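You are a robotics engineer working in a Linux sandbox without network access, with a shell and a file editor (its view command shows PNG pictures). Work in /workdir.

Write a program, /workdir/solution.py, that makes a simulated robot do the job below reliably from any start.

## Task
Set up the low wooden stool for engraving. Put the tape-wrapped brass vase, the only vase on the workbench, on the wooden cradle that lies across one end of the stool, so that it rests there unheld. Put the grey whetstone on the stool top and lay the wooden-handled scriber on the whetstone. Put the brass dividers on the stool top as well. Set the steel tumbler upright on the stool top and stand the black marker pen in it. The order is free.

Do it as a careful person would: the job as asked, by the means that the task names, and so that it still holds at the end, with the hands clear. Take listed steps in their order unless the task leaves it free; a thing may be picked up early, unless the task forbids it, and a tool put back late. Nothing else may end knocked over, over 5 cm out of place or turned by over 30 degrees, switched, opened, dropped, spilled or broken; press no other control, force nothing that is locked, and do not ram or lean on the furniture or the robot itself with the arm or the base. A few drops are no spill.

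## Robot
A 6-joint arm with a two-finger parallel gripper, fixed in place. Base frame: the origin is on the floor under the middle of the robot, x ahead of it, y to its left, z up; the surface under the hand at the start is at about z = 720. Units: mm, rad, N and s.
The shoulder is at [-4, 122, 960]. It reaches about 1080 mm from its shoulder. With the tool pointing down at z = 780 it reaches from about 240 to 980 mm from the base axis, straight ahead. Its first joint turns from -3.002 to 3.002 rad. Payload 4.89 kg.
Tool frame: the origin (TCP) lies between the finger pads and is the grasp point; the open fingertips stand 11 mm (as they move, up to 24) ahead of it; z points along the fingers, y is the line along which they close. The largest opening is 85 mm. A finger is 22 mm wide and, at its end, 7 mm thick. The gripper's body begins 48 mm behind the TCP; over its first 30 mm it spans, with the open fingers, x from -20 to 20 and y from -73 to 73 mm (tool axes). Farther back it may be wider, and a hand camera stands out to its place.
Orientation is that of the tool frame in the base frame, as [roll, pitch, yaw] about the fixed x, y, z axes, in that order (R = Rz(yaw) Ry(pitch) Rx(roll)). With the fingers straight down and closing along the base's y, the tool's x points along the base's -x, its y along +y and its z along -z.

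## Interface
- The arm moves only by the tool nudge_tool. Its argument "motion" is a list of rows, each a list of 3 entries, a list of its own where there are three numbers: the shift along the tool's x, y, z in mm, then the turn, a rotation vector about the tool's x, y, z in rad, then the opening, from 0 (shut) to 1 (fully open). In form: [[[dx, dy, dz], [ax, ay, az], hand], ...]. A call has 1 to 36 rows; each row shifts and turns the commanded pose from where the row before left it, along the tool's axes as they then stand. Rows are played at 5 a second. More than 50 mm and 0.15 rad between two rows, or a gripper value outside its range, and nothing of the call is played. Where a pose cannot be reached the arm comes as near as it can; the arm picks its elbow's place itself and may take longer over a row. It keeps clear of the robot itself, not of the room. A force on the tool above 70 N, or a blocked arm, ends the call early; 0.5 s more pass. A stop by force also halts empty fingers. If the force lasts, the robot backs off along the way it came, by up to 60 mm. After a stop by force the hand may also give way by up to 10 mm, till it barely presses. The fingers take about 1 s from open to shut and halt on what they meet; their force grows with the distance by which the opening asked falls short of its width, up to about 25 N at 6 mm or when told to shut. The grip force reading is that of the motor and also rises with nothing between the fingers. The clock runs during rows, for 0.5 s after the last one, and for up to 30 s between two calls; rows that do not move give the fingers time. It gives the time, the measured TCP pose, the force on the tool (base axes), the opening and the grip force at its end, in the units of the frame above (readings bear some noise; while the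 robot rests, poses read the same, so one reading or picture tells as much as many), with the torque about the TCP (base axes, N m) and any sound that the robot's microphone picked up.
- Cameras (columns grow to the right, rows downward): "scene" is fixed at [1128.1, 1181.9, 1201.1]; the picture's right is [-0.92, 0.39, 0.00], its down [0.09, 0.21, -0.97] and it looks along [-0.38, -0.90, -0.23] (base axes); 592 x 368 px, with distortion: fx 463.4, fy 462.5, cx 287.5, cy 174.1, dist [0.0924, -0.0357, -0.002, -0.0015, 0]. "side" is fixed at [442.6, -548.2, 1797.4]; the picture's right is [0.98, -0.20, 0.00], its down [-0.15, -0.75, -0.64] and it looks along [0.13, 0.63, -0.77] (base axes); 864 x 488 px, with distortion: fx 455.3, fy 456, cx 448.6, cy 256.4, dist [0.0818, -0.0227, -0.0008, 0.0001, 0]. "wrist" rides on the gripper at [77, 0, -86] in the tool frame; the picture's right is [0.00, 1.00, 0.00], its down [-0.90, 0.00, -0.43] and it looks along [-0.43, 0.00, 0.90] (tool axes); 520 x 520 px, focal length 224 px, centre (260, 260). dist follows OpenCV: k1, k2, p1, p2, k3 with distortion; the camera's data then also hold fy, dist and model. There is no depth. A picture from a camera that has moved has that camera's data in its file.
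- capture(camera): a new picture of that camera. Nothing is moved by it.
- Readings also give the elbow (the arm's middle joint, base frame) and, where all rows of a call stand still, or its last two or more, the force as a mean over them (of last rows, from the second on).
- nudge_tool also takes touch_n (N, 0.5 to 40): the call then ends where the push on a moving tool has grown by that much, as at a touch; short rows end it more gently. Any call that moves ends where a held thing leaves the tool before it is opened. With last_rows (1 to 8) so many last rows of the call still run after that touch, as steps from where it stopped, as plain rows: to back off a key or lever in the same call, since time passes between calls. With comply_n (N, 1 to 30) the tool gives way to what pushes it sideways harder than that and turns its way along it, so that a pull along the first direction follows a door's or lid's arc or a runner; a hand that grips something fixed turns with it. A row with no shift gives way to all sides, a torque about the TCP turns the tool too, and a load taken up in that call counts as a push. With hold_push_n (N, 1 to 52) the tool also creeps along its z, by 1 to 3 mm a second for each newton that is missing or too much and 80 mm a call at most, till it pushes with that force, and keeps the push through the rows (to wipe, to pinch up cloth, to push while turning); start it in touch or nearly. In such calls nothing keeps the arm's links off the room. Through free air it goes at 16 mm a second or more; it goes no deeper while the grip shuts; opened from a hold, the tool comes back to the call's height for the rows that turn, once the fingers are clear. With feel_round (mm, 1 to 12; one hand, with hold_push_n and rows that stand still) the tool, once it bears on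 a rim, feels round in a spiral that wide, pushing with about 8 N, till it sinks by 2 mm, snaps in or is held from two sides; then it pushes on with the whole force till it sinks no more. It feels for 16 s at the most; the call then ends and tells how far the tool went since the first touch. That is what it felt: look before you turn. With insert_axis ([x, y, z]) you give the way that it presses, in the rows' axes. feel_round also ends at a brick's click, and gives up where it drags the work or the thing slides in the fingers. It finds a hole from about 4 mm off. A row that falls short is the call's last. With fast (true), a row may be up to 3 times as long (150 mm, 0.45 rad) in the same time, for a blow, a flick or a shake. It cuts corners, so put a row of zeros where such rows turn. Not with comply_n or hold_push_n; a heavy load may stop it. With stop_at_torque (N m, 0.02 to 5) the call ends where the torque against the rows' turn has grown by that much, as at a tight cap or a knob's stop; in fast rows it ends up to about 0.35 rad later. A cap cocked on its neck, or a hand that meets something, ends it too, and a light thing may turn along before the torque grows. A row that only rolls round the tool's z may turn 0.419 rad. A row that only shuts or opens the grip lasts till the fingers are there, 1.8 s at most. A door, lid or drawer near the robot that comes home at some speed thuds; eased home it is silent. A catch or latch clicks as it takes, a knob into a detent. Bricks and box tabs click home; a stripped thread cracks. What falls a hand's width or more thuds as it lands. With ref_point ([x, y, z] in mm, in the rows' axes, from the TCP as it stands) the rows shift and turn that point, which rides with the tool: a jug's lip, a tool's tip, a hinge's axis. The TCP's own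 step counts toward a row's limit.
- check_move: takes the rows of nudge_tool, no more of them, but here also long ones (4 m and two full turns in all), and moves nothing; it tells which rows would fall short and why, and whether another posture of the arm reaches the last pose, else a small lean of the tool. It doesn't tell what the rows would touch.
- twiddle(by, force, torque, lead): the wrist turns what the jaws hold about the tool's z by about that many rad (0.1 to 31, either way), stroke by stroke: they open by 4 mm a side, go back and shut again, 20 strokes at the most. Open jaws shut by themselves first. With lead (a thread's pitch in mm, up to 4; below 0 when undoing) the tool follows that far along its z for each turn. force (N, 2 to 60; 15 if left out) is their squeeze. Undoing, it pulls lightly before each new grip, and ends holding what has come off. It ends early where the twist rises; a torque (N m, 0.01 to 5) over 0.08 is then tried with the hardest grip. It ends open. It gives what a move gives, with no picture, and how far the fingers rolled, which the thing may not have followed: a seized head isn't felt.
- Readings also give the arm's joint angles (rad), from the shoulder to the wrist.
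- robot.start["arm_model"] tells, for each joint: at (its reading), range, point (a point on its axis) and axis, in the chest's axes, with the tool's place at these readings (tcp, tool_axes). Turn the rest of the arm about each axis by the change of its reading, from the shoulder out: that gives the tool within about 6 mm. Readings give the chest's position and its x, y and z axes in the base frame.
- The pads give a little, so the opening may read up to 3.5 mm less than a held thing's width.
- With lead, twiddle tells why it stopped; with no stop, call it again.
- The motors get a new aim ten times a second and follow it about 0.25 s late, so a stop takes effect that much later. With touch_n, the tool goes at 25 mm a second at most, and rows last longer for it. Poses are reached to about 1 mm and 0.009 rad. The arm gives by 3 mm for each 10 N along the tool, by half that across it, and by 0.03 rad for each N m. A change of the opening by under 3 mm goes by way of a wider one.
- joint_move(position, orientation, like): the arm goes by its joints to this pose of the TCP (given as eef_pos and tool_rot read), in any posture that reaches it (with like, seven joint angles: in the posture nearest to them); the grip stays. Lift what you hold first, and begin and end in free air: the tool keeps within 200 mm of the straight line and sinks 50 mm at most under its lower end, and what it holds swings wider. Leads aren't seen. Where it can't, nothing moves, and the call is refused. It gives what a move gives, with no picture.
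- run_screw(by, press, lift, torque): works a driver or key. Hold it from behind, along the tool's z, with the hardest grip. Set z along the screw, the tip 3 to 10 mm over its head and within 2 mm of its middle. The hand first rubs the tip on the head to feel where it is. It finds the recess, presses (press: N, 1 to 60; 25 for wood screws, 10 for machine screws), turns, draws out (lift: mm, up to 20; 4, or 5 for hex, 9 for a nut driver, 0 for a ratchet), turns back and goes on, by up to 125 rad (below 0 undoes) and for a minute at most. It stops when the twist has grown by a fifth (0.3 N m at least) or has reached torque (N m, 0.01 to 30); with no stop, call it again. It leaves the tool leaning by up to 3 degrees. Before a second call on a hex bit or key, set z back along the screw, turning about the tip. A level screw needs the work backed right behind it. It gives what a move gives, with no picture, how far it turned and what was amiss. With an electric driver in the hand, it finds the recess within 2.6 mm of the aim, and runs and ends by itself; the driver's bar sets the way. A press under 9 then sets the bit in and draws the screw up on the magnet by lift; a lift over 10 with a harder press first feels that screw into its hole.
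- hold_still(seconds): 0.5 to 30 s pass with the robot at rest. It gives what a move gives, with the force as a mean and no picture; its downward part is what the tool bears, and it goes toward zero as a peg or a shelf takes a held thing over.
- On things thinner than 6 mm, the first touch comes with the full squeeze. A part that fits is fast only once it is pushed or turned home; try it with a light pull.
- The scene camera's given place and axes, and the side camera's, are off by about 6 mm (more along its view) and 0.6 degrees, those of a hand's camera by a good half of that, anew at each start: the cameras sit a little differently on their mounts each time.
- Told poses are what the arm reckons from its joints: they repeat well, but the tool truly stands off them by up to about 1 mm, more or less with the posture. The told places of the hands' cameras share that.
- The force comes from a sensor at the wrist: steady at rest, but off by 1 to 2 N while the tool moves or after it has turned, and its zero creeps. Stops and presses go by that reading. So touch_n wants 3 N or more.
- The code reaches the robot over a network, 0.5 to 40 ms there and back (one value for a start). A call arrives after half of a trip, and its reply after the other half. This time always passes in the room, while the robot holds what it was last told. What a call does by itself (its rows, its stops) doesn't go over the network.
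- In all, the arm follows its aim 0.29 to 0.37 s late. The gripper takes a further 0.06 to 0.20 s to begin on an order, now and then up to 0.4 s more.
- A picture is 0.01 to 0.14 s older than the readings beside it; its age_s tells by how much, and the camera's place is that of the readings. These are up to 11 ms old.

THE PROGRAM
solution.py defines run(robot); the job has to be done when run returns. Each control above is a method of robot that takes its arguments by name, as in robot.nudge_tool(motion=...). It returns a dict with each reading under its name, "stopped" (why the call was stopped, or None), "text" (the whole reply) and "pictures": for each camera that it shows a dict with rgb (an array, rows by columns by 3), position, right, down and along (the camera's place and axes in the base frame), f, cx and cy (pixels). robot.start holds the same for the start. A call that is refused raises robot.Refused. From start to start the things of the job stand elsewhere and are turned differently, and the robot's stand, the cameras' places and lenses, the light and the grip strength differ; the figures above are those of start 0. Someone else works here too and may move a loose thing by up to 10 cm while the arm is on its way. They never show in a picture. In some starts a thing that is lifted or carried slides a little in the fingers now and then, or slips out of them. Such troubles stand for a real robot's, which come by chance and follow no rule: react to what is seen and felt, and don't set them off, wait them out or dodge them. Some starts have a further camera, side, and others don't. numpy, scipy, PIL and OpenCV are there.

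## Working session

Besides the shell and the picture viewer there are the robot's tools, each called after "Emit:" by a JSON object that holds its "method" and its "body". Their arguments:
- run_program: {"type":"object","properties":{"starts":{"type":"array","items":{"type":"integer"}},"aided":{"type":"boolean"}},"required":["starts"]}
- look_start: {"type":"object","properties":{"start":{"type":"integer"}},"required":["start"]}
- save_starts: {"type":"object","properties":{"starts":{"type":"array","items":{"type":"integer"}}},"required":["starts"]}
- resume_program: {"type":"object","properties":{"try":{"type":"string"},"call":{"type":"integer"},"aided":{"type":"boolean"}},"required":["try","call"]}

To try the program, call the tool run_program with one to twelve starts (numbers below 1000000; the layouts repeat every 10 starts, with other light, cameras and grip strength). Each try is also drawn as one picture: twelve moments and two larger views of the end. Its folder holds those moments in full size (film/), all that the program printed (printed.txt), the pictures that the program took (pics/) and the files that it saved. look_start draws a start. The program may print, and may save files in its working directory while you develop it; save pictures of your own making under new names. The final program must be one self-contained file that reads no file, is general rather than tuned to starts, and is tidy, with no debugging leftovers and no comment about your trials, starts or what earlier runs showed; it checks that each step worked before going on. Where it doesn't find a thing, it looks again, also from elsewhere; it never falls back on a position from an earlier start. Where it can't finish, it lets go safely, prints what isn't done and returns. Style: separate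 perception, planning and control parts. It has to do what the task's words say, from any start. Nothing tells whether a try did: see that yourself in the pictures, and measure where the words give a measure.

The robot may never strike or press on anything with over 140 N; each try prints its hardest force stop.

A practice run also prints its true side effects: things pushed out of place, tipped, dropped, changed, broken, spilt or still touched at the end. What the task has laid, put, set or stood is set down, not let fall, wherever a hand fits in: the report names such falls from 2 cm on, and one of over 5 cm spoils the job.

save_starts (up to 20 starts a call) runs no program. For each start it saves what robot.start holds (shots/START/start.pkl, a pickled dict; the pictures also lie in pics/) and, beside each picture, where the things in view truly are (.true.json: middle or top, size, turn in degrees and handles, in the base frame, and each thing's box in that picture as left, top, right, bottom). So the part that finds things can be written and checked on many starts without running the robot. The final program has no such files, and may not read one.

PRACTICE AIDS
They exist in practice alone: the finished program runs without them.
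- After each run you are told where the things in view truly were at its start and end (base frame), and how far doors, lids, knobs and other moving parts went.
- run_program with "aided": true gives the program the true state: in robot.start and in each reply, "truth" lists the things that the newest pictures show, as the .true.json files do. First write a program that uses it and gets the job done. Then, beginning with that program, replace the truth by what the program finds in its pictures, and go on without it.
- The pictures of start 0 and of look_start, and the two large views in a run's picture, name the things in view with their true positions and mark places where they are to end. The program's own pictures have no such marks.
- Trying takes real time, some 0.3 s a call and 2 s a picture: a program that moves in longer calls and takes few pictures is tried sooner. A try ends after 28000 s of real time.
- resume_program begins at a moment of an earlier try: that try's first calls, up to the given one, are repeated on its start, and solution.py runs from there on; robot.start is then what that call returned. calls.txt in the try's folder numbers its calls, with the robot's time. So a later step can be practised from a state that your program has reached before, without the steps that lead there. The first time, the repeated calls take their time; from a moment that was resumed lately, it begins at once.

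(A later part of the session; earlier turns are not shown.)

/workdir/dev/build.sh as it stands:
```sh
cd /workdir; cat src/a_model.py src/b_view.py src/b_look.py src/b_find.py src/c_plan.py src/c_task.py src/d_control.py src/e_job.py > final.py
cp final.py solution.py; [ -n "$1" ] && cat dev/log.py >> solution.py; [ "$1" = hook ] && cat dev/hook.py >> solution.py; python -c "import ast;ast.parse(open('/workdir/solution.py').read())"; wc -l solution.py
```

```bash
cd /workdir && bash dev/build.sh && wc -l solution.py && sed -n 1,420p solution.py
```

```text
1774 solution.py
1774 solution.py
"""Set up the engraver's stool: vase on the cradle; whetstone, scriber, dividers, tumbler and pen on the top.

Parts: shapes and frames, perception, planning, control, and the job itself.
Units are mm, rad, N and s. Poses are 4 x 4 matrices in the robot's base frame.
"""
import contextlib
import itertools
from dataclasses import dataclass, field, replace

import cv2
import numpy as np
from scipy.optimize import least_squares
from scipy.spatial.transform import Rotation, Slerp

# ======================================================================================
# Frames and shapes
# ======================================================================================

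UP = np.array([0.0, 0.0, 1.0])


def unit(v):
    return v / np.maximum(np.linalg.norm(v, axis=-1, keepdims=True), 1e-9)


def wrap(angle):
    return (angle + np.pi) % (2 * np.pi) - np.pi


def shift(x=0.0, y=0.0, z=0.0):
    pose = np.eye(4)
    pose[:3, 3] = x, y, z
    return pose


def turn(axis, angle):
    """Rotation about 'x', 'y' or 'z'; an array of angles gives a stack of poses."""
    i, j = {"x": (1, 2), "y": (2, 0), "z": (0, 1)}[axis]
    pose = np.tile(np.eye(4), np.shape(angle) + (1, 1))
    pose[..., i, i] = pose[..., j, j] = np.cos(angle)
    pose[..., j, i] = np.sin(angle)
    pose[..., i, j] = -np.sin(angle)
    return pose


def twist(vector):
    """Pose from a shift and a rotation vector."""
    pose = shift(*vector[:3])
    pose[:3, :3] = Rotation.from_rotvec(vector[3:]).as_matrix()
    return pose


def inverse(pose):
    return np.linalg.inv(pose)


def apply(pose, points):
    """Points (n, 3) carried by one pose, or by each of a stack of poses."""
    return points @ np.swapaxes(pose[..., :3, :3], -1, -2) + pose[..., None, :3, 3]


def heading(pose):
    return np.arctan2(pose[..., 1, 0], pose[..., 0, 0])


def roll_pitch_yaw(pose):
    yaw = heading(pose)
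    rest = turn("z", -yaw) @ pose
    return [float(np.arctan2(-rest[1, 2], rest[1, 1])), float(np.arctan2(-rest[2, 0], rest[0, 0])), float(yaw)]


def distance(a, b):
    return float(np.linalg.norm(a[:3, 3] - b[:3, 3]))


class Box:
    def __init__(self, x, y, z):
        self.low, self.high = np.array([x, y, z], float).T

    def distance(self, points):
        excess = np.maximum(self.low - points, points - self.high)
        return np.linalg.norm(np.maximum(excess, 0), axis=-1) + np.minimum(excess.max(-1), 0)

    def corners(self):
        return np.array(list(itertools.product(*zip(self.low, self.high))))

    def hull(self):
        counts = np.ceil((self.high - self.low) / 30).astype(int) + 1
        return np.array(list(itertools.product(*map(np.linspace, self.low, self.high, counts))))


class Lathe:
    """A body of revolution about z, from (height, radius) pairs."""

    def __init__(self, profile):
        self.height, self.radii = np.array(profile, float).T

    def radius(self, height):
        return np.interp(height, self.height, self.radii)

    def distance(self, points):
        r, h = np.hypot(points[..., 0], points[..., 1]), points[..., 2]
        outline = [(self.height[0], 0.0), *zip(self.height, self.radii), (self.height[-1], 0.0)]
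        nearest = np.full(r.shape, np.inf)
        for (h0, r0), (h1, r1) in zip(outline, outline[1:]):
            t = np.clip(((h - h0) * (h1 - h0) + (r - r0) * (r1 - r0)) / ((h1 - h0) ** 2 + (r1 - r0) ** 2), 0, 1)
            nearest = np.minimum(nearest, np.hypot(h - h0 - t * (h1 - h0), r - r0 - t * (r1 - r0)))
        inside = (h > self.height[0]) & (h < self.height[-1]) & (r < self.radius(h))
        return np.where(inside, -nearest, nearest)

    def rings(self, heights, count):
        angle = np.arange(count) * 2 * np.pi / count
        r = self.radius(heights)[:, None]
        return np.stack(np.broadcast_arrays(r * np.cos(angle), r * np.sin(angle), heights[:, None]), -1)

    def hull(self):
        return self.rings(np.linspace(self.height[0], self.height[-1], 7), 10).reshape(-1, 3)


BENCH_HEIGHT = 720.0
STOOL_HEIGHT = 255.0
STOOL_HALF = (225.0, 116.5)
RAIL_HEIGHT = 38.0

VASE = Lathe([(0, 55.5), (7, 53), (15, 48), (28, 30), (42, 22), (55, 16), (70, 13.5), (100, 13.5), (112, 20.5),
              (130, 36.5), (145, 48), (160, 55), (175, 60), (190, 59), (205, 56), (228, 45.5), (238, 34), (250, 25),
              (260, 17), (273, 18.5)])
TUMBLER = Lathe([(0, 31.5), (122, 41.2)])
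TUMBLER_FLOOR = 7.0
PEN_HALF, PEN_RADIUS = 53.5, 7.5

# Stool: origin amid its top, x towards the cradle. Cradle: origin amid the gap, level with the rails' tops.
# Vase and tumbler: origin amid the foot. The rest: origin in the middle, x along it, to its point or cap.
SHAPES = {
    "stool": Box((-225, 225), (-116.5, 116.5), (-STOOL_HEIGHT, 0)),
    "cradle": Box((-62, 62), (-138, 138), (-RAIL_HEIGHT, 0)),
    "vase": VASE,
    "tumbler": TUMBLER,
    "whetstone": Box((-49, 49), (-26, 26), (-12.5, 12.5)),
    "scriber": Box((-64, 64), (-6.5, 6.5), (-6, 6)),
    "dividers": Box((-108, 108), (-13, 13), (-4, 4)),
    "pen": Box((-PEN_HALF, PEN_HALF), (-PEN_RADIUS, PEN_RADIUS), (-PEN_RADIUS, PEN_RADIUS)),
}
STOOL_PARTS = [Box((-225, 225), (-116.5, 116.5), (-27, 0)),            # top
               Box((-194, 194), (-100, 100), (-74, -27)),              # aprons
               Box((-194, -148), (-100, 100), (-STOOL_HEIGHT, -74)),   # pairs of legs
               Box((148, 194), (-100, 100), (-STOOL_HEIGHT, -74))]
REST_HEIGHT = {"vase": 0.0, "tumbler": 0.0, "whetstone": 12.5, "scriber": 6.0, "dividers": 4.0, "pen": PEN_RADIUS}


def middle(name, pose):
    return pose[:3, 3] + pose[:3, 2] * {"vase": 136.0, "tumbler": 61.0}.get(name, 0.0)


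def displacement(name, first, second):
    """How far a thing's outline moves from one pose to the other, on average."""
    hull = SHAPES[name].hull()
    return float(np.linalg.norm(apply(first, hull) - apply(second, hull), axis=1).mean())


@dataclass
class World:
    """What is known of the bench."""
    bench: float = BENCH_HEIGHT
    poses: dict = field(default_factory=dict)
    clutter: list = field(default_factory=list)  # as (shape, pose) pairs
    spots: list = field(default_factory=list)    # places where the bench is bare, as things were found standing there

    def solids(self, names):
        """Those of these things that have been found, as (shape, pose) pairs."""
        return [(shape, pose) for name, pose in self.poses.items() if name in names
                for shape in (STOOL_PARTS if name == "stool" else [SHAPES[name]])]


class Setback(Exception):
    """A step did not work out; it may be tried again."""


class NoWay(Setback):
    """No clear way was found, so nothing has moved."""


class Slip(Setback):
    """The held thing has left the fingers."""


# ======================================================================================
# Perception
# ======================================================================================

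def camera_pose(picture):
    """The camera's pose as told: x to the right, y down, z along its view."""
    left, _, right = np.linalg.svd(np.transpose([picture[axis] for axis in ("right", "down", "along")]))
    pose = shift(*picture["position"])
    pose[:3, :3] = left @ right
    return pose


def colour_tones(rgb):
    """Lightness, warmth (red over blue) and greenness, all as logarithms."""
    red, green, blue = np.moveaxis(np.log(rgb.astype(np.float32) + 10), -1, 0)
    return np.stack([(red + green + blue) / 3, red - blue, green - (red + blue) / 2], -1)


class Calibration:
    """How the hand camera truly sits on its mount, and the tones in which it shows white; learned from its pictures."""
    SPREAD = np.array([4, 4, 4, 0.006, 0.006, 0.006])  # of the mount's error
    ENOUGH = 30

    def __init__(self):
        self.mount, self.white = np.eye(4), np.zeros(3)
        self.cameras, self.features, self.bright, self.pairs, self.rays = [], [], [], [], []
        self.solved = 0

    def add(self, picture):
        """Take in a picture: its bright tones, and the features that it shares with the earlier ones."""
        if len(self.cameras) >= self.ENOUGH:
            return
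        rgb = picture["rgb"][:int(0.55 * len(picture["rgb"]))]
        tones = colour_tones(rgb[::4, ::4]).reshape(-1, 3)
        unclipped = rgb[::4, ::4].max(-1).ravel() < 245
        self.bright.append(tones[(tones[:, 0] >= np.percentile(tones[:, 0], 60)) & unclipped])
        grey = cv2.cvtColor(rgb, cv2.COLOR_RGB2GRAY)
        spots, codes = cv2.SIFT_create(1200, contrastThreshold=0.02).detectAndCompute(grey, None)
        if len(spots) < 2:
            return
        pixels = np.array([spot.pt for spot in spots]) + 0.25 - (picture["cx"], picture["cy"])
        rays = unit(np.c_[pixels, np.full(len(pixels), picture["f"])])
        for number, (earlier_rays, earlier_codes) in enumerate(self.features):
            for best, second in cv2.BFMatcher().knnMatch(codes, earlier_codes, k=2):
                if best.distance < 0.7 * second.distance:
                    self.pairs.append((len(self.features), number))
                    self.rays.append((rays[best.queryIdx], earlier_rays[best.trainIdx]))
        self.cameras.append(camera_pose(picture))
        self.features.append((rays, codes))

    def solve(self):
        """Find the mount under which the rays to shared features meet."""
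        if self.solved == len(self.bright):
            return
        self.solved, self.white = len(self.bright), np.median(np.concatenate(self.bright), 0)
        if len(self.pairs) < 50:
            return
        told, pairs, rays = np.array(self.cameras), np.array(self.pairs).T, np.swapaxes(self.rays, 0, 1)

        def misses(error):
            cameras = (told @ twist(error * self.SPREAD))[pairs]
            first, second = np.einsum("knij,knj->kni", cameras[..., :3, :3], rays)
            base = cameras[1, :, :3, 3] - cameras[0, :, :3, 3]
            lever = np.hypot(*np.linalg.norm(np.cross(base, [first, second]), axis=-1))
            return 250 * (base * np.cross(first, second)).sum(-1) / (lever + 5)

        error, likely = np.zeros(6), np.abs(misses(np.zeros(6))) < 10
        for scale in (3.0, 1.0, 0.5):
            error = least_squares(lambda x: np.r_[misses(x)[likely], 0.5 * x], error,
                                  loss="cauchy", f_scale=scale, ftol=1e-5).x
        self.mount = twist(error * self.SPREAD)


def edge_field(tones):
    """Edges as a vector at twice their normal's angle, of length near 1 on any clear edge."""
    smooth = cv2.GaussianBlur(tones * np.float32((1, 1.2, 2)), (0, 0), 0.8)
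    dx, dy = (cv2.Sobel(smooth, cv2.CV_32F, *order, scale=1 / 8) for order in ((1, 0), (0, 1)))
    doubled = np.stack([(dx * dx - dy * dy).sum(-1), 2 * (dx * dy).sum(-1)], -1)
    strength = np.sqrt(np.linalg.norm(doubled, axis=-1))
    return doubled / ((strength + 1e-6) * (cv2.dilate(strength, np.ones((3, 3))) + 0.03))[..., None]


class View:
    """A picture of the hand camera, made ready for matching. `in_sight` lists point sets that ride with the hand."""

    def __init__(self, picture, calibration, in_sight):
        self.told, self.calibration = camera_pose(picture), calibration
        self.focus, self.centre = picture["f"], np.array([picture["cx"], picture["cy"]]) - 0.5
        self.tones = colour_tones(picture["rgb"])
        self.size = self.tones.shape[:2]
        self.hand = np.zeros(self.size, np.float32)
        for points in in_sight:
            self.paint(self.hand, points, 1)
        self.hand = cv2.dilate(self.hand, np.ones((9, 9)))
        self.tones -= np.float32((np.percentile(self.tones[..., 0][self.hand == 0], 85), *calibration.white[1:]))
        edges = edge_field(self.tones)
        self.edges = {False: edges, True: 1.8 * cv2.GaussianBlur(edges, (0, 0), 1.8)}
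        self.likenesses = {}

    @property
    def pose(self):
        return self.told @ self.calibration.mount

    def pixels(self, local):
        """Where points in the camera's frame appear."""
        return (local[..., :2] * (self.focus / np.maximum(local[..., 2:], 1)) + self.centre).astype(np.float32)

    def paint(self, layer, points, value):
        local = apply(inverse(self.pose), points)
        if (local[:, 2] > 15).sum() > 2:
            corners = self.pixels(local[local[:, 2] > 15]).round().astype(np.int32)
            cv2.fillConvexPoly(layer, cv2.convexHull(corners), value)

    def horizon(self, solids):
        """For each pixel, how far the camera can see before the hand or one of the solids is in the way."""
        layer = np.full(self.size, 1e4, np.float32)
        hulls = [apply(pose, shape.hull()) for shape, pose in solids]
        reaches = [np.linalg.norm(hull.mean(0) - self.pose[:3, 3]) for hull in hulls]
        for k in np.argsort(reaches)[::-1]:
            self.paint(layer, hulls[k], reaches[k])
        return layer * (1 - self.hand)

    def likeness(self, material):
        """How well each pixel's colour suits the material, from 0 to 1."""
        if material not in self.likenesses:
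            low, high = np.float32(MATERIALS[material]).T
            excess = np.maximum(0, np.maximum(low - self.tones, self.tones - high)) / np.float32(TONE_SLACK)
            self.likenesses[material] = np.exp(-0.5 * (excess ** 2).sum(-1))
        return self.likenesses[material]


def sample(layer, pixels):
    """The layer's values at pixels (n, 2); zero outside the picture."""
    padded = np.zeros((len(pixels) // 512 + 1, 512, 2), np.float32)
    padded.reshape(-1, 2)[:len(pixels)] = pixels
    return cv2.remap(layer, padded, None, cv2.INTER_LINEAR).reshape(-1, *layer.shape[2:])[:len(pixels)]


# Ranges of lightness, warmth and greenness, counted from the picture's white; and how far a colour may stray from them.
MATERIALS = {
    "brass": ((-1.5, 0.3), (0.33, 1.4), (0.075, 0.3)),
    "gilt": ((-0.8, 0.4), (0.1, 0.6), (0.045, 0.16)),
    "black": ((-3.5, -0.9), (-0.15, 0.04), (-0.03, 0.02)),
    "hollow": ((-3.5, -1.2), (-0.02, 0.6), (-0.03, 0.12)),
    "steel": ((-1.5, -0.45), (-0.12, 0.1), (-0.015, 0.02)),
    "bright": ((-0.25, 1.5), (-0.1, 0.15), (-0.03, 0.04)),
    "stone": ((-0.75, -0.35), (0.05, 0.13), (0.015, 0.04)),
    "handle": ((-1.1, -0.35), (0.45, 0.85), (-0.05, 0.02)),
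    "pale wood": ((-0.8, -0.15), (0.24, 0.4), (0.0, 0.06)),
    "dark wood": ((-0.9, -0.45), (0.35, 0.52), (-0.03, 0.01)),
}
TONE_SLACK = (0.12, 0.04, 0.015)


def eyes_of(cameras):
    """Where the cameras are in a thing's frame, from the poses that carry that frame into theirs."""
    return -np.einsum("nji,nj->ni", cameras[:, :3, :3], cameras[:, :3, 3])


class Patch:
    """A flat part of a thing, seen from where its z points; or a rod along x, which shows any eye this profile.

    `depth` is how far inside and outside the outline its colour is compared.
    """

    def __init__(self, corners, material, depth, pose=np.eye(4), rod=False):
        self.material, self.depth, self.pose, self.rod = material, depth, np.float32(pose), rod
        closed = np.c_[[*corners, corners[0]], np.zeros(len(corners) + 1)]
        way = np.r_[0, np.cumsum(np.linalg.norm(np.diff(closed, axis=0), axis=1))]
        marks = np.arange(0.5, way[-1], max(4.0, way[-1] / 90))
        self.points = np.float32([np.interp(marks, way, column) for column in closed.T]).T
        self.tangents = np.float32(np.diff(closed, axis=0))[np.searchsorted(way, marks) - 1]
        self.length = len(marks)

    def outline(self, cameras, stride):
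        """Pose numbers, and the points and outward normals of the outline in the camera's frame."""
        frames = cameras @ self.pose
        if self.rod:
            eyes = eyes_of(frames)
            frames = frames @ np.float32(turn("x", np.arctan2(-eyes[:, 1], eyes[:, 2])))
        facing = np.flatnonzero(unit(eyes_of(frames))[:, 2] > 0.15)
        points = apply(frames[facing], self.points[::stride])
        normals = np.cross(points, self.tangents[::stride] @ frames[facing, :3, :3].swapaxes(1, 2))
        return np.repeat(facing, points.shape[1]), points.reshape(-1, 3), normals.reshape(-1, 3)


class Contour:
    """Where the side of a round thing, or a rim, turns away from the eye."""

    def __init__(self, lathe, spacing, material, depth):
        self.lathe, self.material, self.depth = lathe, material, depth
        side, bevel = np.arange(4, lathe.height[-1], spacing), np.radians(np.arange(15, 90, 15))
        heights = np.r_[side, 0 * bevel, 0 * bevel + lathe.height[-1]]
        rise = np.r_[np.arctan2(lathe.radius(side - 4) - lathe.radius(side + 4), 8), -bevel, bevel][:, None, None]
        rings = lathe.rings(heights, 25)
        self.points = np.float32(rings).reshape(-1, 3)
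        self.normals = np.float32(np.cos(rise) * unit(rings * (1, 1, 0)) + np.sin(rise) * UP).reshape(-1, 3)
        self.length = 2 * len(heights)

    def outline(self, cameras, stride):
        points, normals, eyes = self.points[::stride], self.normals[::stride], eyes_of(cameras)
        slant = np.abs(eyes @ normals.T - (points * normals).sum(-1))
        numbers, chosen = np.nonzero(slant < 0.125 * np.linalg.norm(eyes - points.mean(0), axis=1)[:, None])
        sight = unit(eyes[numbers] - points[chosen])
        onward = points[chosen] + np.float32([30, 60, 95, 135, 175])[:, None, None] * sight
        radius = np.interp(onward[..., 2], self.lathe.height, self.lathe.radii, left=0, right=0)
        visible = (np.hypot(onward[..., 0], onward[..., 1]) > radius - 3).all(0)
        numbers, chosen = numbers[visible], chosen[visible]
        turned = np.einsum("nij,knj->kni", cameras[numbers, :3, :3], np.array([points[chosen], normals[chosen]]))
        return numbers, turned[0] + cameras[numbers, :3, 3], turned[1]


def strip(*stations):
    """Corners of a shape that is symmetric about x, from (x, half width) pairs."""
    return [(x, -half) for x, half in stations] + [(x, half) for x, half in stations[::-1]]


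def disc(radius, x=0.0):
    return [(x + radius * np.cos(angle), radius * np.sin(angle)) for angle in np.arange(36) * np.pi / 18]


@dataclass
class Look:
    """How a thing looks in one way of resting."""
    rest: np.ndarray  # its pose over the spot
    parts: list       # the most telling one first
    weights: tuple    # what each part counts for
    rings: tuple      # a height, and radii round the spot that lie on the first part and mostly off it
    step: float       # of the search over a surface
    turns: tuple      # the headings that the search tries
    balance: float = 0.0  # how much it counts against a sighting that only one side of the outline matches


def headings(count, period=2 * np.pi):
```

```bash
cd /workdir && sed -n 420,860p solution.py
```

```text
def headings(count, period=2 * np.pi):
    return np.arange(count) * period / count


def stone_look(roll, width, height):
    face = Patch(strip((-49, width / 2), (49, width / 2)), "stone", 7, turn("x", -roll) @ shift(z=height / 2))
    return Look(shift(z=height / 2) @ turn("x", roll), [face], (1,), (height, width / 3, 62), 7, headings(16, np.pi))


STOOL_TOP = Patch(strip((-225, 116.5), (225, 116.5)), "pale wood", 22)
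RAILS = [Patch(strip((x - 14, 132), (x + 14, 132)), "dark wood", 9) for x in (-45, 45)]
VASE_PARTS = [Contour(VASE, 7, "brass", 8), Patch(disc(14), "hollow", 5, shift(z=273))]
TUMBLER_SIDE = Contour(TUMBLER, 6, "steel", 7)
TUMBLER_MOUTH = Patch(disc(41), "hollow", 7, shift(z=122))
TUMBLER_FOOT = Patch(disc(31), "steel", 7, turn("y", np.pi))
SCRIBER_PARTS = [Patch(strip((-62, 6.3), (-30, 6.3), (5, 4.8)), "handle", 4, rod=True),
                 Patch(strip((15, 2), (50, 2)), "steel", 2, rod=True),
                 Patch(strip((51, 2), (64, 1)), "bright", 2, rod=True)]
DIVIDERS_PARTS = [Patch(strip((-48, 9.5), (71, 4.5)), "brass", 3, shift(z=2)),
                  Patch(strip((-87, 10), (-48, 9.5)), "steel", 4, shift(z=2)),
                  Patch(disc(12, -99), "steel", 4, shift(z=3))]
PEN_PARTS = [Patch(strip((-53, 6.3), (6, 6.8)), "black", 4, rod=True),
             Patch(strip((6, 7), (17, 7)), "gilt", 4, rod=True),
             Patch(strip((17, 7.3), (54, 7)), "black", 4, rod=True)]
VASE_LYING = shift(-170, 0, 55) @ turn("y", np.pi / 2 - 0.024)
TUMBLER_LYING = shift(-61, 0, 31.4) @ turn("y", np.pi / 2 - 0.079)
TUMBLER_INVERTED = shift(z=122) @ turn("y", np.pi)
LOOKS = {
    "stool": [Look(shift(z=STOOL_HEIGHT), [STOOL_TOP], (1,), (STOOL_HEIGHT, 60, 280), 20, headings(30, np.pi))],
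    "cradle": [Look(shift(z=RAIL_HEIGHT), RAILS, (1, 1), (RAIL_HEIGHT, 48, 160), 8, headings(30, np.pi))],
    "vase": [Look(np.eye(4), VASE_PARTS, (4, 1), (190, 35, 100), 8, headings(1)),
             Look(VASE_LYING, VASE_PARTS, (4, 1), (59, 30, 100), 12, headings(30))],
    "tumbler": [Look(np.eye(4), [TUMBLER_MOUTH, TUMBLER_SIDE], (1, 1), (122, 30, 55), 6, headings(1)),
                Look(TUMBLER_LYING, [TUMBLER_SIDE, TUMBLER_MOUTH], (6, 1), (36, 24, 90), 9, headings(24), 0.7),
                Look(TUMBLER_INVERTED, [TUMBLER_SIDE, TUMBLER_FOOT], (1, 1), (70, 24, 75), 6, headings(1), 0.5)],
    "whetstone": [stone_look(0, 52, 25), stone_look(np.pi / 2, 25, 52)],
    "scriber": [Look(shift(25, 0, 6), SCRIBER_PARTS, (2, 1, 1), (6, 3, 25), 4, headings(48))],
    "dividers": [Look(shift(z=4), DIVIDERS_PARTS, (2, 1, 1), (6, 5, 25), 4, headings(60))],
    "pen": [Look(shift(8, 0, PEN_RADIUS), PEN_PARTS, (3, 2, 2), (PEN_RADIUS, 3, 25), 4, headings(36))],
}

CONVINCING = {"stool": 0.35, "cradle": 0.33, "vase": 0.27, "tumbler": 0.28, "whetstone": 0.42, "scriber": 0.42,
              "dividers": 0.28, "pen": 0.36}  # scores from which a sighting is believed


@dataclass
class Sighting:
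    score: float = 0.0
    pose: np.ndarray = None


def part_fit(view, part, pixels, across, ranges, rough):
    """At each pixel of a part's outline: how well an edge runs along it, with the part's colour on its inner side."""
    edges, likeness, (x, y) = sample(view.edges[rough], pixels), view.likeness(part.material), across.T
    edge = edges[:, 0] * (x ** 2 - y ** 2) + edges[:, 1] * 2 * x * y
    outward = across * (part.depth * view.focus / np.maximum(ranges, 25))
    colour = sample(likeness, pixels - outward) - sample(likeness, pixels + outward)
    return (edge + colour) / 2


class Finder:
    """Looks for one thing in some views, by how well its outline meets edges and encloses its colours."""

    def __init__(self, world, name, views):
        self.world, self.name, self.views = world, name, views
        self.horizons = {}

    def horizon(self, view, level):
        """How far the view sees towards things that rest at that level."""
        raised = level > self.world.bench + STOOL_HEIGHT / 2
        if (id(view), raised) not in self.horizons:
            names = {"vase", "tumbler", *(() if raised else ("stool", "cradle"))} - {self.name}
            self.horizons[id(view), raised] = view.horizon(self.world.solids(names))
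        return self.horizons[id(view), raised]

    def in_sight(self, view, points, level):
        """Pixels of camera-frame points, and what each is worth: nothing if hidden, and less from afar."""
        pixels, reach = view.pixels(points), np.linalg.norm(points, axis=-1)
        visible = (sample(self.horizon(view, level), pixels) > reach) & (points[:, 2] > 25)
        return pixels, visible * np.minimum(1, (300 / reach) ** 2)

    def promise(self, look, spots):
        """How much of the thing's main colour shows close round each spot, and not farther out."""
        height, *radii = look.rings
        rings = np.array([(*corner, height) for radius in radii for corner in disc(radius)[::7][:5]])
        points = np.float32(spots[:, None] + rings).reshape(-1, 3)
        total, seen = np.zeros((2, len(points)))
        for view in self.views:
            pixels, worth = self.in_sight(view, apply(np.float32(inverse(view.pose)), points), spots[0, 2])
            total += worth * sample(view.likeness(look.parts[0].material), pixels)
            seen += worth
        inner, outer = (total.reshape(-1, 2, 5).sum(-1) / (seen.reshape(-1, 2, 5).sum(-1) + 0.5)).T
        return inner * (1 - 0.8 * outer)

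    def match(self, look, stands, rough=False):
        """Scores, up to about 1, for these stands (x, y, z, heading). A part counts as far as a view shows it."""
        poses, stride = stand_poses(look, stands), 3 if rough else 1
        total, seen, shown = np.zeros((3, len(look.parts), len(stands)))
        for view in self.views:
            cameras = np.float32(inverse(view.pose) @ poses)
            ahead = np.flatnonzero(np.abs(cameras[:, :2, 3]).max(1) < 1.2 * cameras[:, 2, 3] + look.rings[0] + 100)
            for k, part in enumerate(look.parts):
                numbers, points, normals = part.outline(cameras[ahead], stride)
                pixels, worth = self.in_sight(view, points, stands[0, 2])
                across = unit(normals[:, :2])
                fit, owners = worth * part_fit(view, part, pixels, across, points[:, 2:], rough), ahead[numbers]
                merit, weight, visible, count = (np.bincount(owners, values, len(stands))
                                                 for values in (fit, worth, worth > 0, None))
                if look.balance:
                    surplus = fit - worth * (merit / (weight + 1e-6))[owners]
                    lopsided = np.hypot(*(np.bincount(owners, surplus * side, len(stands)) for side in across.T))
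                    merit = merit - look.balance * lopsided
                total[k] += merit
                seen[k] += weight
                shown[k] = np.maximum(shown[k], visible / (0.9 * count + 0.1))
        doubt = np.array([0.1 * part.length / stride for part in look.parts])
        return np.average(np.minimum(1, shown) * total / (seen + doubt[:, None]), 0, look.weights)

    def climb(self, look, stands, scales, rough):
        """The stands moved uphill in steps of these sizes, with their scores."""
        lever = np.abs(look.parts[0].points).max() + 15
        steps, turns = (0, -1, 1), (0, -1, 1) if len(look.turns) > 1 else (0,)
        moves = np.array([(x, y, 0, by / lever) for x, y, by in itertools.product(steps, steps, turns)])
        for scale in scales:
            options = stands[:, None] + scale * moves
            scores = self.match(look, options.reshape(-1, 4), rough).reshape(options.shape[:2])
            stands = options[np.arange(len(options)), scores.argmax(1)]
        return stands, scores.max(1)

    def scan(self, look, spots):
        """The best sighting of one look on spots of one level."""
        promise = self.promise(look, spots) if len(spots) else np.zeros(0)
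        spots = spots[[k for k in np.argsort(-promise)[:min(1500, 50000 // len(look.turns))] if promise[k] > 0.1]]
        if not len(spots):
            return Sighting()
        stands = np.c_[np.repeat(spots, len(look.turns), 0), np.tile(look.turns, len(spots))]
        stands = distinct(stands, self.match(look, stands, rough=True), 20, 2.5 * look.step)
        stands, scores = self.climb(look, stands, look.step * np.array([0.5, 0.5, 0.25]), rough=True)
        stands, scores = self.climb(look, distinct(stands, scores, 8, 4), (2, 1.5, 1), rough=False)
        if len(look.turns) > 1:
            stands = variants(look, stands[scores.argmax()])
            stands = distinct(stands, self.match(look, stands), 4, 4)
            stands, scores = self.climb(look, stands, (2, 1.5, 1), rough=False)
        lifts = stands[scores.argmax()] + np.outer((0, 2.5, 5), (0, 0, 1, 0))
        stands, scores = self.climb(look, lifts, (1.5, 1, 1, 0.6, 0.4), rough=False)
        return Sighting(scores.max(), stand_poses(look, stands[scores.argmax()]))

    def spots(self, look, centre, radius):
        """A grid of places round the centre: on the topmost surface that is there, and on the bench under the stool."""
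        line = look.step * np.arange(-(radius // look.step), radius // look.step + 1)
        spots = np.array([(x, y, 0.0) for x in line for y in line if np.hypot(x, y) <= radius]) + (*centre[:2], 0)
        spots[:, 2] = ground(self.world, self.name, spots + 2000 * UP)
        beneath = spots[spots[:, 2] > self.world.bench + STOOL_HEIGHT / 2] * (1, 1, 0) + self.world.bench * UP
        return spots if self.name == "cradle" else np.r_[spots, beneath]

    def find(self, centre, radius, ruled_out=()):
        """The best sighting within that radius of a place, however the thing rests and on whatever surface."""
        sightings = [Sighting()]
        for look in LOOKS[self.name]:
            spots = self.spots(look, centre, radius)
            for place in ruled_out:
                spots = spots[np.hypot(*(spots - place)[:, :2].T) > 70]
            sightings += [self.scan(look, spots[spots[:, 2] == level]) for level in np.unique(spots[:, 2])]
        return max(sightings, key=lambda sighting: sighting.score)

    def track(self):
        """The thing's pose if it shows where it is believed to be, or clearly shows close by; else None."""
        believed = self.world.poses[self.name]
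        look = max(LOOKS[self.name], key=lambda look: look.rest[2, :3] @ believed[2, :3])
        spot = (believed @ inverse(look.rest))[:3, 3]
        level = ground(self.world, self.name, spot[None])[0]
        grids = (self.spots(look, spot, radius) for radius in (12, 140))
        near, far = (self.scan(look, spots[spots[:, 2] == level]) for spots in grids)
        if far.score > max(CONVINCING[self.name], near.score + 0.08):
            return far.pose
        return near.pose if near.score > 0.85 * CONVINCING[self.name] else None


def aligned(name, pose, direction):
    """Of the poses in which a thing looks the same, the one whose x is nearest to that direction."""
    if name in ("stool", "cradle", "whetstone") and pose[:3, 0] @ direction < 0:
        return shift(*pose[:3, 3]) @ turn("z", np.pi) @ shift(*-pose[:3, 3]) @ pose
    return pose


def stand_poses(look, stands):
    poses = turn("z", stands[..., 3])
    poses[..., :3, 3] = stands[..., :3]
    return poses @ look.rest


def variants(look, stand):
    """The stand slid along the thing's length, either way round: such poses look much alike."""
    slides = np.array([turn("z", flip) @ shift(by) for flip in (0, np.pi) for by in range(-40, 41, 2)])
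    frames = stand_poses(look, stand) @ inverse(look.rest) @ slides
    return np.c_[frames[:, :3, 3], heading(frames)]


def distinct(stands, scores, count, apart):
    """The best stands that differ from all better ones by their place or their heading."""
    stands, chosen = stands[np.argsort(-scores)[:200 * count]], []
    while len(stands) and len(chosen) < count:
        chosen.append(stands[0])
        off = stands - stands[0]
        stands = stands[(np.hypot(off[:, 0], off[:, 1]) > apart) | (np.abs(wrap(off[:, 3])) > 0.6)]
    return np.array(chosen)


def ground(world, name, spots):
    """The height of the surface on which that thing would come to rest from each spot."""
    levels = np.full(len(spots), world.bench)
    supports = {"stool": (), "cradle": ("stool",), "scriber": ("stool", "cradle", "whetstone")}
    for support in supports.get(name, ("stool", "cradle")):
        if support in world.poses:
            pose, shape = world.poses[support], SHAPES[support]
            local = apply(inverse(pose), spots * (1, 1, 0) + pose[2, 3] * UP)
            over = (np.abs(local) <= np.maximum(shape.high, 1)).all(1)
            covered = over & (spots[:, 2] > pose[2, 3] - STOOL_HEIGHT / 2)
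            levels[covered] = np.maximum(levels[covered], apply(pose, shape.corners())[:, 2].max())
    return levels


def other_brassware(world, views, cell=12.0):
    """Boxes, as (shape, pose), round whatever else stands on the bench and looks like brass from all sides."""
    line, heights = np.arange(-1200, 1200, cell), world.bench + np.arange(24, 200, cell)
    grid = np.float32(np.stack(np.meshgrid(line, line, heights, indexing="ij"), -1))
    points, solids = grid.reshape(-1, 3), [(SHAPES[name], pose) for name, pose in world.poses.items()]
    left, votes = np.arange(len(points)), np.zeros(len(points))
    for view in views:
        local = apply(np.float32(inverse(view.pose)), points[left])
        pixels = view.pixels(local)
        seen = (sample(view.horizon(solids), pixels) > np.linalg.norm(local, axis=-1)) & (local[:, 2] > 25)
        brass = cv2.morphologyEx(np.float32(view.likeness("brass") > 0.6), cv2.MORPH_CLOSE, np.ones((13, 13)))
        votes[left] += seen
        left = left[~seen | (sample(brass, pixels) > 0)]
    left = left[votes[left] >= 3]
    for shape, pose in solids:
        left = left[shape.distance(apply(inverse(pose), points[left])) > 25]
    filled = np.isin(np.arange(len(points)), left).reshape(grid.shape[:3])
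    count, labels = cv2.connectedComponents(np.uint8(filled.any(-1)))
    boxes = []
    for lump in (grid[filled & (labels == label)[..., None]] for label in range(1, count)):
        if len(lump) >= 40:
            centre, size, angle = cv2.minAreaRect(lump[:, :2].copy())
            x, y = np.array(size) / 2 + cell
            box = Box((-x, x), (-y, y), (world.bench, lump[:, 2].max() + cell))
            boxes.append((box, shift(*centre) @ turn("z", np.radians(angle))))
    return boxes


# ======================================================================================
# Planning
# ======================================================================================

SHOULDER = np.array([60.0, 0.0, 960.0])
UPPER_ARM, FOREARM, WRIST_SIDE, WRIST_AHEAD, WRIST_TO_TCP = 425.0, 392.0, 134.0, 100.0, 242.0
JOINT_LOW = np.array([-2.8, -1.3, 0.3, -1.05, 0.2, -2.95])  # the swing's limits hold for its size
JOINT_HIGH = np.array([2.8, 1.8, 2.72, 4.6, 2.88, 2.95])
FLANGE = turn("x", -np.pi / 2) @ turn("z", np.pi)
FINGERS_DOWN = turn("y", np.pi)
FULL_OPENING = 85.0
OWN_MARGIN = 28.0  # the arm keeps this far from itself and its stand
STAND = [(Box((-130, 157), (-220, 128), (0, 797)), np.eye(4)),
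         (Lathe([(797, 76), (900, 62), (1030, 62)]), shift(*SHOULDER[:2])),
         (Lathe([(797, 30), (2000, 30)]), shift(-95, -172))]


def arm_frames(joints):
    """Poses of shoulder, elbow, the two wrist joints and the tool, for joint angles (..., 6)."""
    pan, lift, bend, pitch, swing, roll = np.moveaxis(joints, -1, 0)
    shoulder = shift(*SHOULDER) @ turn("z", pan) @ turn("y", lift)
    elbow = shoulder @ shift(z=UPPER_ARM) @ turn("y", bend)
    wrist = elbow @ shift(z=FOREARM) @ turn("y", -pitch)
    knuckle = wrist @ shift(WRIST_AHEAD, WRIST_SIDE) @ turn("x", -swing)
    return shoulder, elbow, wrist, knuckle, knuckle @ FLANGE @ turn("z", roll) @ shift(z=WRIST_TO_TCP)


def solve_joints(tools, flipped):
    """Joint angles for tool poses, elbow up, and whether each is in reach.

    The unflipped wrist suits a hand that points down; the flipped one holds a level hand low over the bench.
    """
    centre = tools[..., :3, 3] - WRIST_TO_TCP * tools[..., :3, 2] - SHOULDER
    span = np.maximum(np.hypot(centre[..., 0], centre[..., 1]), WRIST_SIDE)
    pan = wrap(np.arctan2(centre[..., 1], centre[..., 0]) - np.arcsin(WRIST_SIDE / span))
    local = turn("z", -pan) @ tools
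    swing = np.arccos(np.clip(local[..., 1, 2], -1, 1))
    slope = np.arctan2(-local[..., 0, 2], -local[..., 2, 2]) + np.pi * flipped
    side = -1 if flipped else 1
    out = np.sqrt(span ** 2 - WRIST_SIDE ** 2) - WRIST_AHEAD * np.cos(slope)
    rise = centre[..., 2] + WRIST_AHEAD * np.sin(slope)
    bend = np.arccos(np.clip((out ** 2 + rise ** 2 - UPPER_ARM ** 2 - FOREARM ** 2) / (2 * UPPER_ARM * FOREARM), -1, 1))
    lift = np.arctan2(out, rise) - np.arctan2(FOREARM * np.sin(bend), UPPER_ARM + FOREARM * np.cos(bend))
    pitch = wrap(lift + bend - slope - 1.8) + 1.8
    roll = heading(inverse(turn("y", slope) @ turn("x", -side * swing) @ FLANGE) @ local)
    joints = np.stack([pan, lift, bend, pitch, swing, roll], -1)
    reached = (span > WRIST_SIDE + 25) & ((joints > JOINT_LOW) & (joints < JOINT_HIGH)).all(-1)
    return joints * (1, 1, 1, 1, side, 1), reached


def balls(start, end, radius, count):
    """A link as a row of spheres (x, y, z, radius)."""
    return np.c_[np.linspace(start, end, count), np.full(count, radius)]


def fingertip_reach(opening):
    """How far the fingertips stand ahead of the TCP."""
    return np.sqrt(57.15 ** 2 - (opening / 2 - 6) ** 2) - 33.15


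def finger_balls(opening):
    tip, side = fingertip_reach(opening), opening / 2
    parts = []
    for x, y in itertools.product((-1, 1), repeat=2):
        parts += [balls((7 * x, (side + 4) * y, tip - 4), (7 * x, (side + 7) * y, tip - 38), 4.5, 5),
                  balls((8 * x, (side + 23) * y, tip - 49), (8 * x, (57 + 0.1 * side) * y, tip - 96), 9, 4)]
    return np.vstack(parts)


def hand_outline(opening):
    """Corners, in the tool frame, of the parts of the hand that its camera sees."""
    tip, side = fingertip_reach(opening), opening / 2
    palm = Box((-22, 22), (-75, 75), (-110, -60)).corners()
    finger = Box((-11, 11), (side, side + 9), (tip - 45, tip)).corners()
    links = np.r_[Box((-18, 18), (side + 1, side + 26), (tip - 60, tip - 40)).corners(),
                  Box((-18, 18), (15, 75), (-90, -64)).corners()]
    return [palm] + [part * (1, mirror, 1) for part in (finger, links) for mirror in (1, -1)]


UPPER_ARM_BALLS = np.vstack([balls((0, 138, 0), (0, 138, UPPER_ARM), 56, 8),
                             balls((0, 0, UPPER_ARM), (0, 70, UPPER_ARM), 60, 2)])
FOREARM_BALLS = balls((0, 7, 60), (0, 7, FOREARM), 44, 8)
WRIST_BALLS = np.vstack([balls((0, -20, 0), (0, 100, 0), 44, 4),
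                         balls((-20, WRIST_SIDE, 0), (70, WRIST_SIDE, 0), 44, 3)])
HAND_BALLS = np.vstack([balls((0, 0, -262), (0, 0, -135), 43, 5), balls((0, -22, -68), (0, 22, -68), 20, 3),
                        balls((0, -24, -95), (0, 24, -95), 22, 3), balls((26, 0, -114), (-26, 0, -114), 14, 2),
                        balls((55, 0, -116), (66, 0, -110), 8, 2), balls((83, -7, -101), (83, 7, -101), 18, 2),
                        *(balls((-47, y, -114), (-47, y, -95), 11, 2) for y in (-8, 8))])


def carried(frames, spheres):
    """Spheres placed by a stack of frames: (poses, spheres, 4)."""
    centres = apply(frames, spheres[:, :3])
    return np.concatenate([centres, np.broadcast_to(spheres[:, 3:], centres.shape[:-1] + (1,))], -1)


def gap_to(solids, spheres, floor=-np.inf):
    """Least distance, for each pose, from its spheres to the solids and to a level floor."""
    gap = (spheres[..., 2] - spheres[..., 3]).min(-1) - floor
    for shape, pose in solids:
        gap = np.minimum(gap, (shape.distance(apply(inverse(pose), spheres[..., :3])) - spheres[..., 3]).min(-1))
    return gap


def gap_between(first, second):
    apart = np.linalg.norm(first[:, :, None, :3] - second[:, None, :, :3], axis=-1)
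    return (apart - first[:, :, None, 3] - second[:, None, :, 3]).min((1, 2))


@dataclass
class Hold:
    """A thing in the hand: its pose in the tool frame, and whether it has to stay upright."""
    name: str
    pose: np.ndarray
    upright: bool = False
    seated: bool = False

    def settled(self, width):
        """The hold as the opening shows it: a vase that has sunk onto the fingers swings its foot towards the palm."""
        caged = self.name == "vase" and self.pose[2, 3] < -15
        if caged and width > 33.5 and not self.seated:
            return replace(self, pose=shift(z=-11) @ self.pose, seated=True)
        return self

    def sag(self, width):
        """How far the thing can have sunk: until it is as wide as the fingers now stand apart."""
        if self.name not in SAG:
            return 0.0
        depths = np.arange(SAG[self.name])
        fits = 2 * SHAPES[self.name].radius(inverse(self.pose)[2, 3] + depths) < width + 4.5
        return float(np.cumprod(fits).sum())


SAG = {"vase": 30.0, "tumbler": 50.0}  # how far a standing thing may sink in the fingers until it is seated


def hold_of(name, pose, tool):
    return Hold(name, inverse(tool) @ pose, upright=name in SAG and pose[2, 2] > 0.9)


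@dataclass
class Space:
    """The room that the robot has, with a given wrist posture, opening and load."""
    world: World
    flipped: bool
    opening: float
    hold: Hold = None
    touching: tuple = None  # what fingers and load may meet; if given, they may meet the bench too

    def __post_init__(self):
        self.fingers = finger_balls(self.opening)
        if self.hold:
            hull = SHAPES[self.hold.name].hull()
            if self.hold.name in SAG:
                hull = np.r_[hull, hull[hull[:, 2] == 0] - SAG[self.hold.name] * UP]
            self.fingers = np.vstack([self.fingers, np.c_[apply(self.hold.pose, hull), np.zeros(len(hull))]])

    def solids(self, without=()):
        return self.world.solids(set(SHAPES) - {*without, self.hold and self.hold.name}) + self.world.clutter

    def room(self, tools):
        """Clearance at each tool pose; far below zero where the pose is out of reach."""
        joints, reached = solve_joints(tools, self.flipped)
        room = np.full(len(tools), -1000.0)
        if reached.any():
            room[reached] = self.room_at(joints[reached])
        return room

    def room_at(self, joints):
        shoulder, elbow, wrist, _, tool = arm_frames(joints)
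        upper, fore = carried(shoulder, UPPER_ARM_BALLS), carried(elbow, FOREARM_BALLS)
        wrist, hand, fingers = carried(wrist, WRIST_BALLS), carried(tool, HAND_BALLS), carried(tool, self.fingers)
        outer = np.concatenate([wrist, hand, fingers], 1)
        own = np.min([gap_to(STAND, outer), gap_to(STAND[2:], upper), gap_between(outer, upper[:, :8]),
                      gap_between(outer[:, len(WRIST_BALLS) + 3:], fore) + 12], 0)
        body = gap_to(self.solids(), np.concatenate([upper, fore, wrist, hand], 1), self.world.bench)
        if self.touching is None:
            tips = gap_to(self.solids(), fingers, self.world.bench)
        else:
            tips = gap_to(self.solids(self.touching), fingers) + 4
        return np.min([4 * (own - OWN_MARGIN), body, tips], 0)


def straight(start, end, count=None):
    """Tool poses on the straight way from one pose to another."""
    rotations = Rotation.from_matrix([start[:3, :3], end[:3, :3]])
    count = count or 2 + int(max(distance(start, end) / 12, (rotations[0].inv() * rotations[1]).magnitude() / 0.04))
    poses = np.tile(np.eye(4), (count, 1, 1))
    poses[:, :3, :3] = Slerp([0, 1], rotations)(np.linspace(0, 1, count)).as_matrix()
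    poses[:, :3, 3] = np.linspace(start[:3, 3], end[:3, 3], count)
    return poses
```

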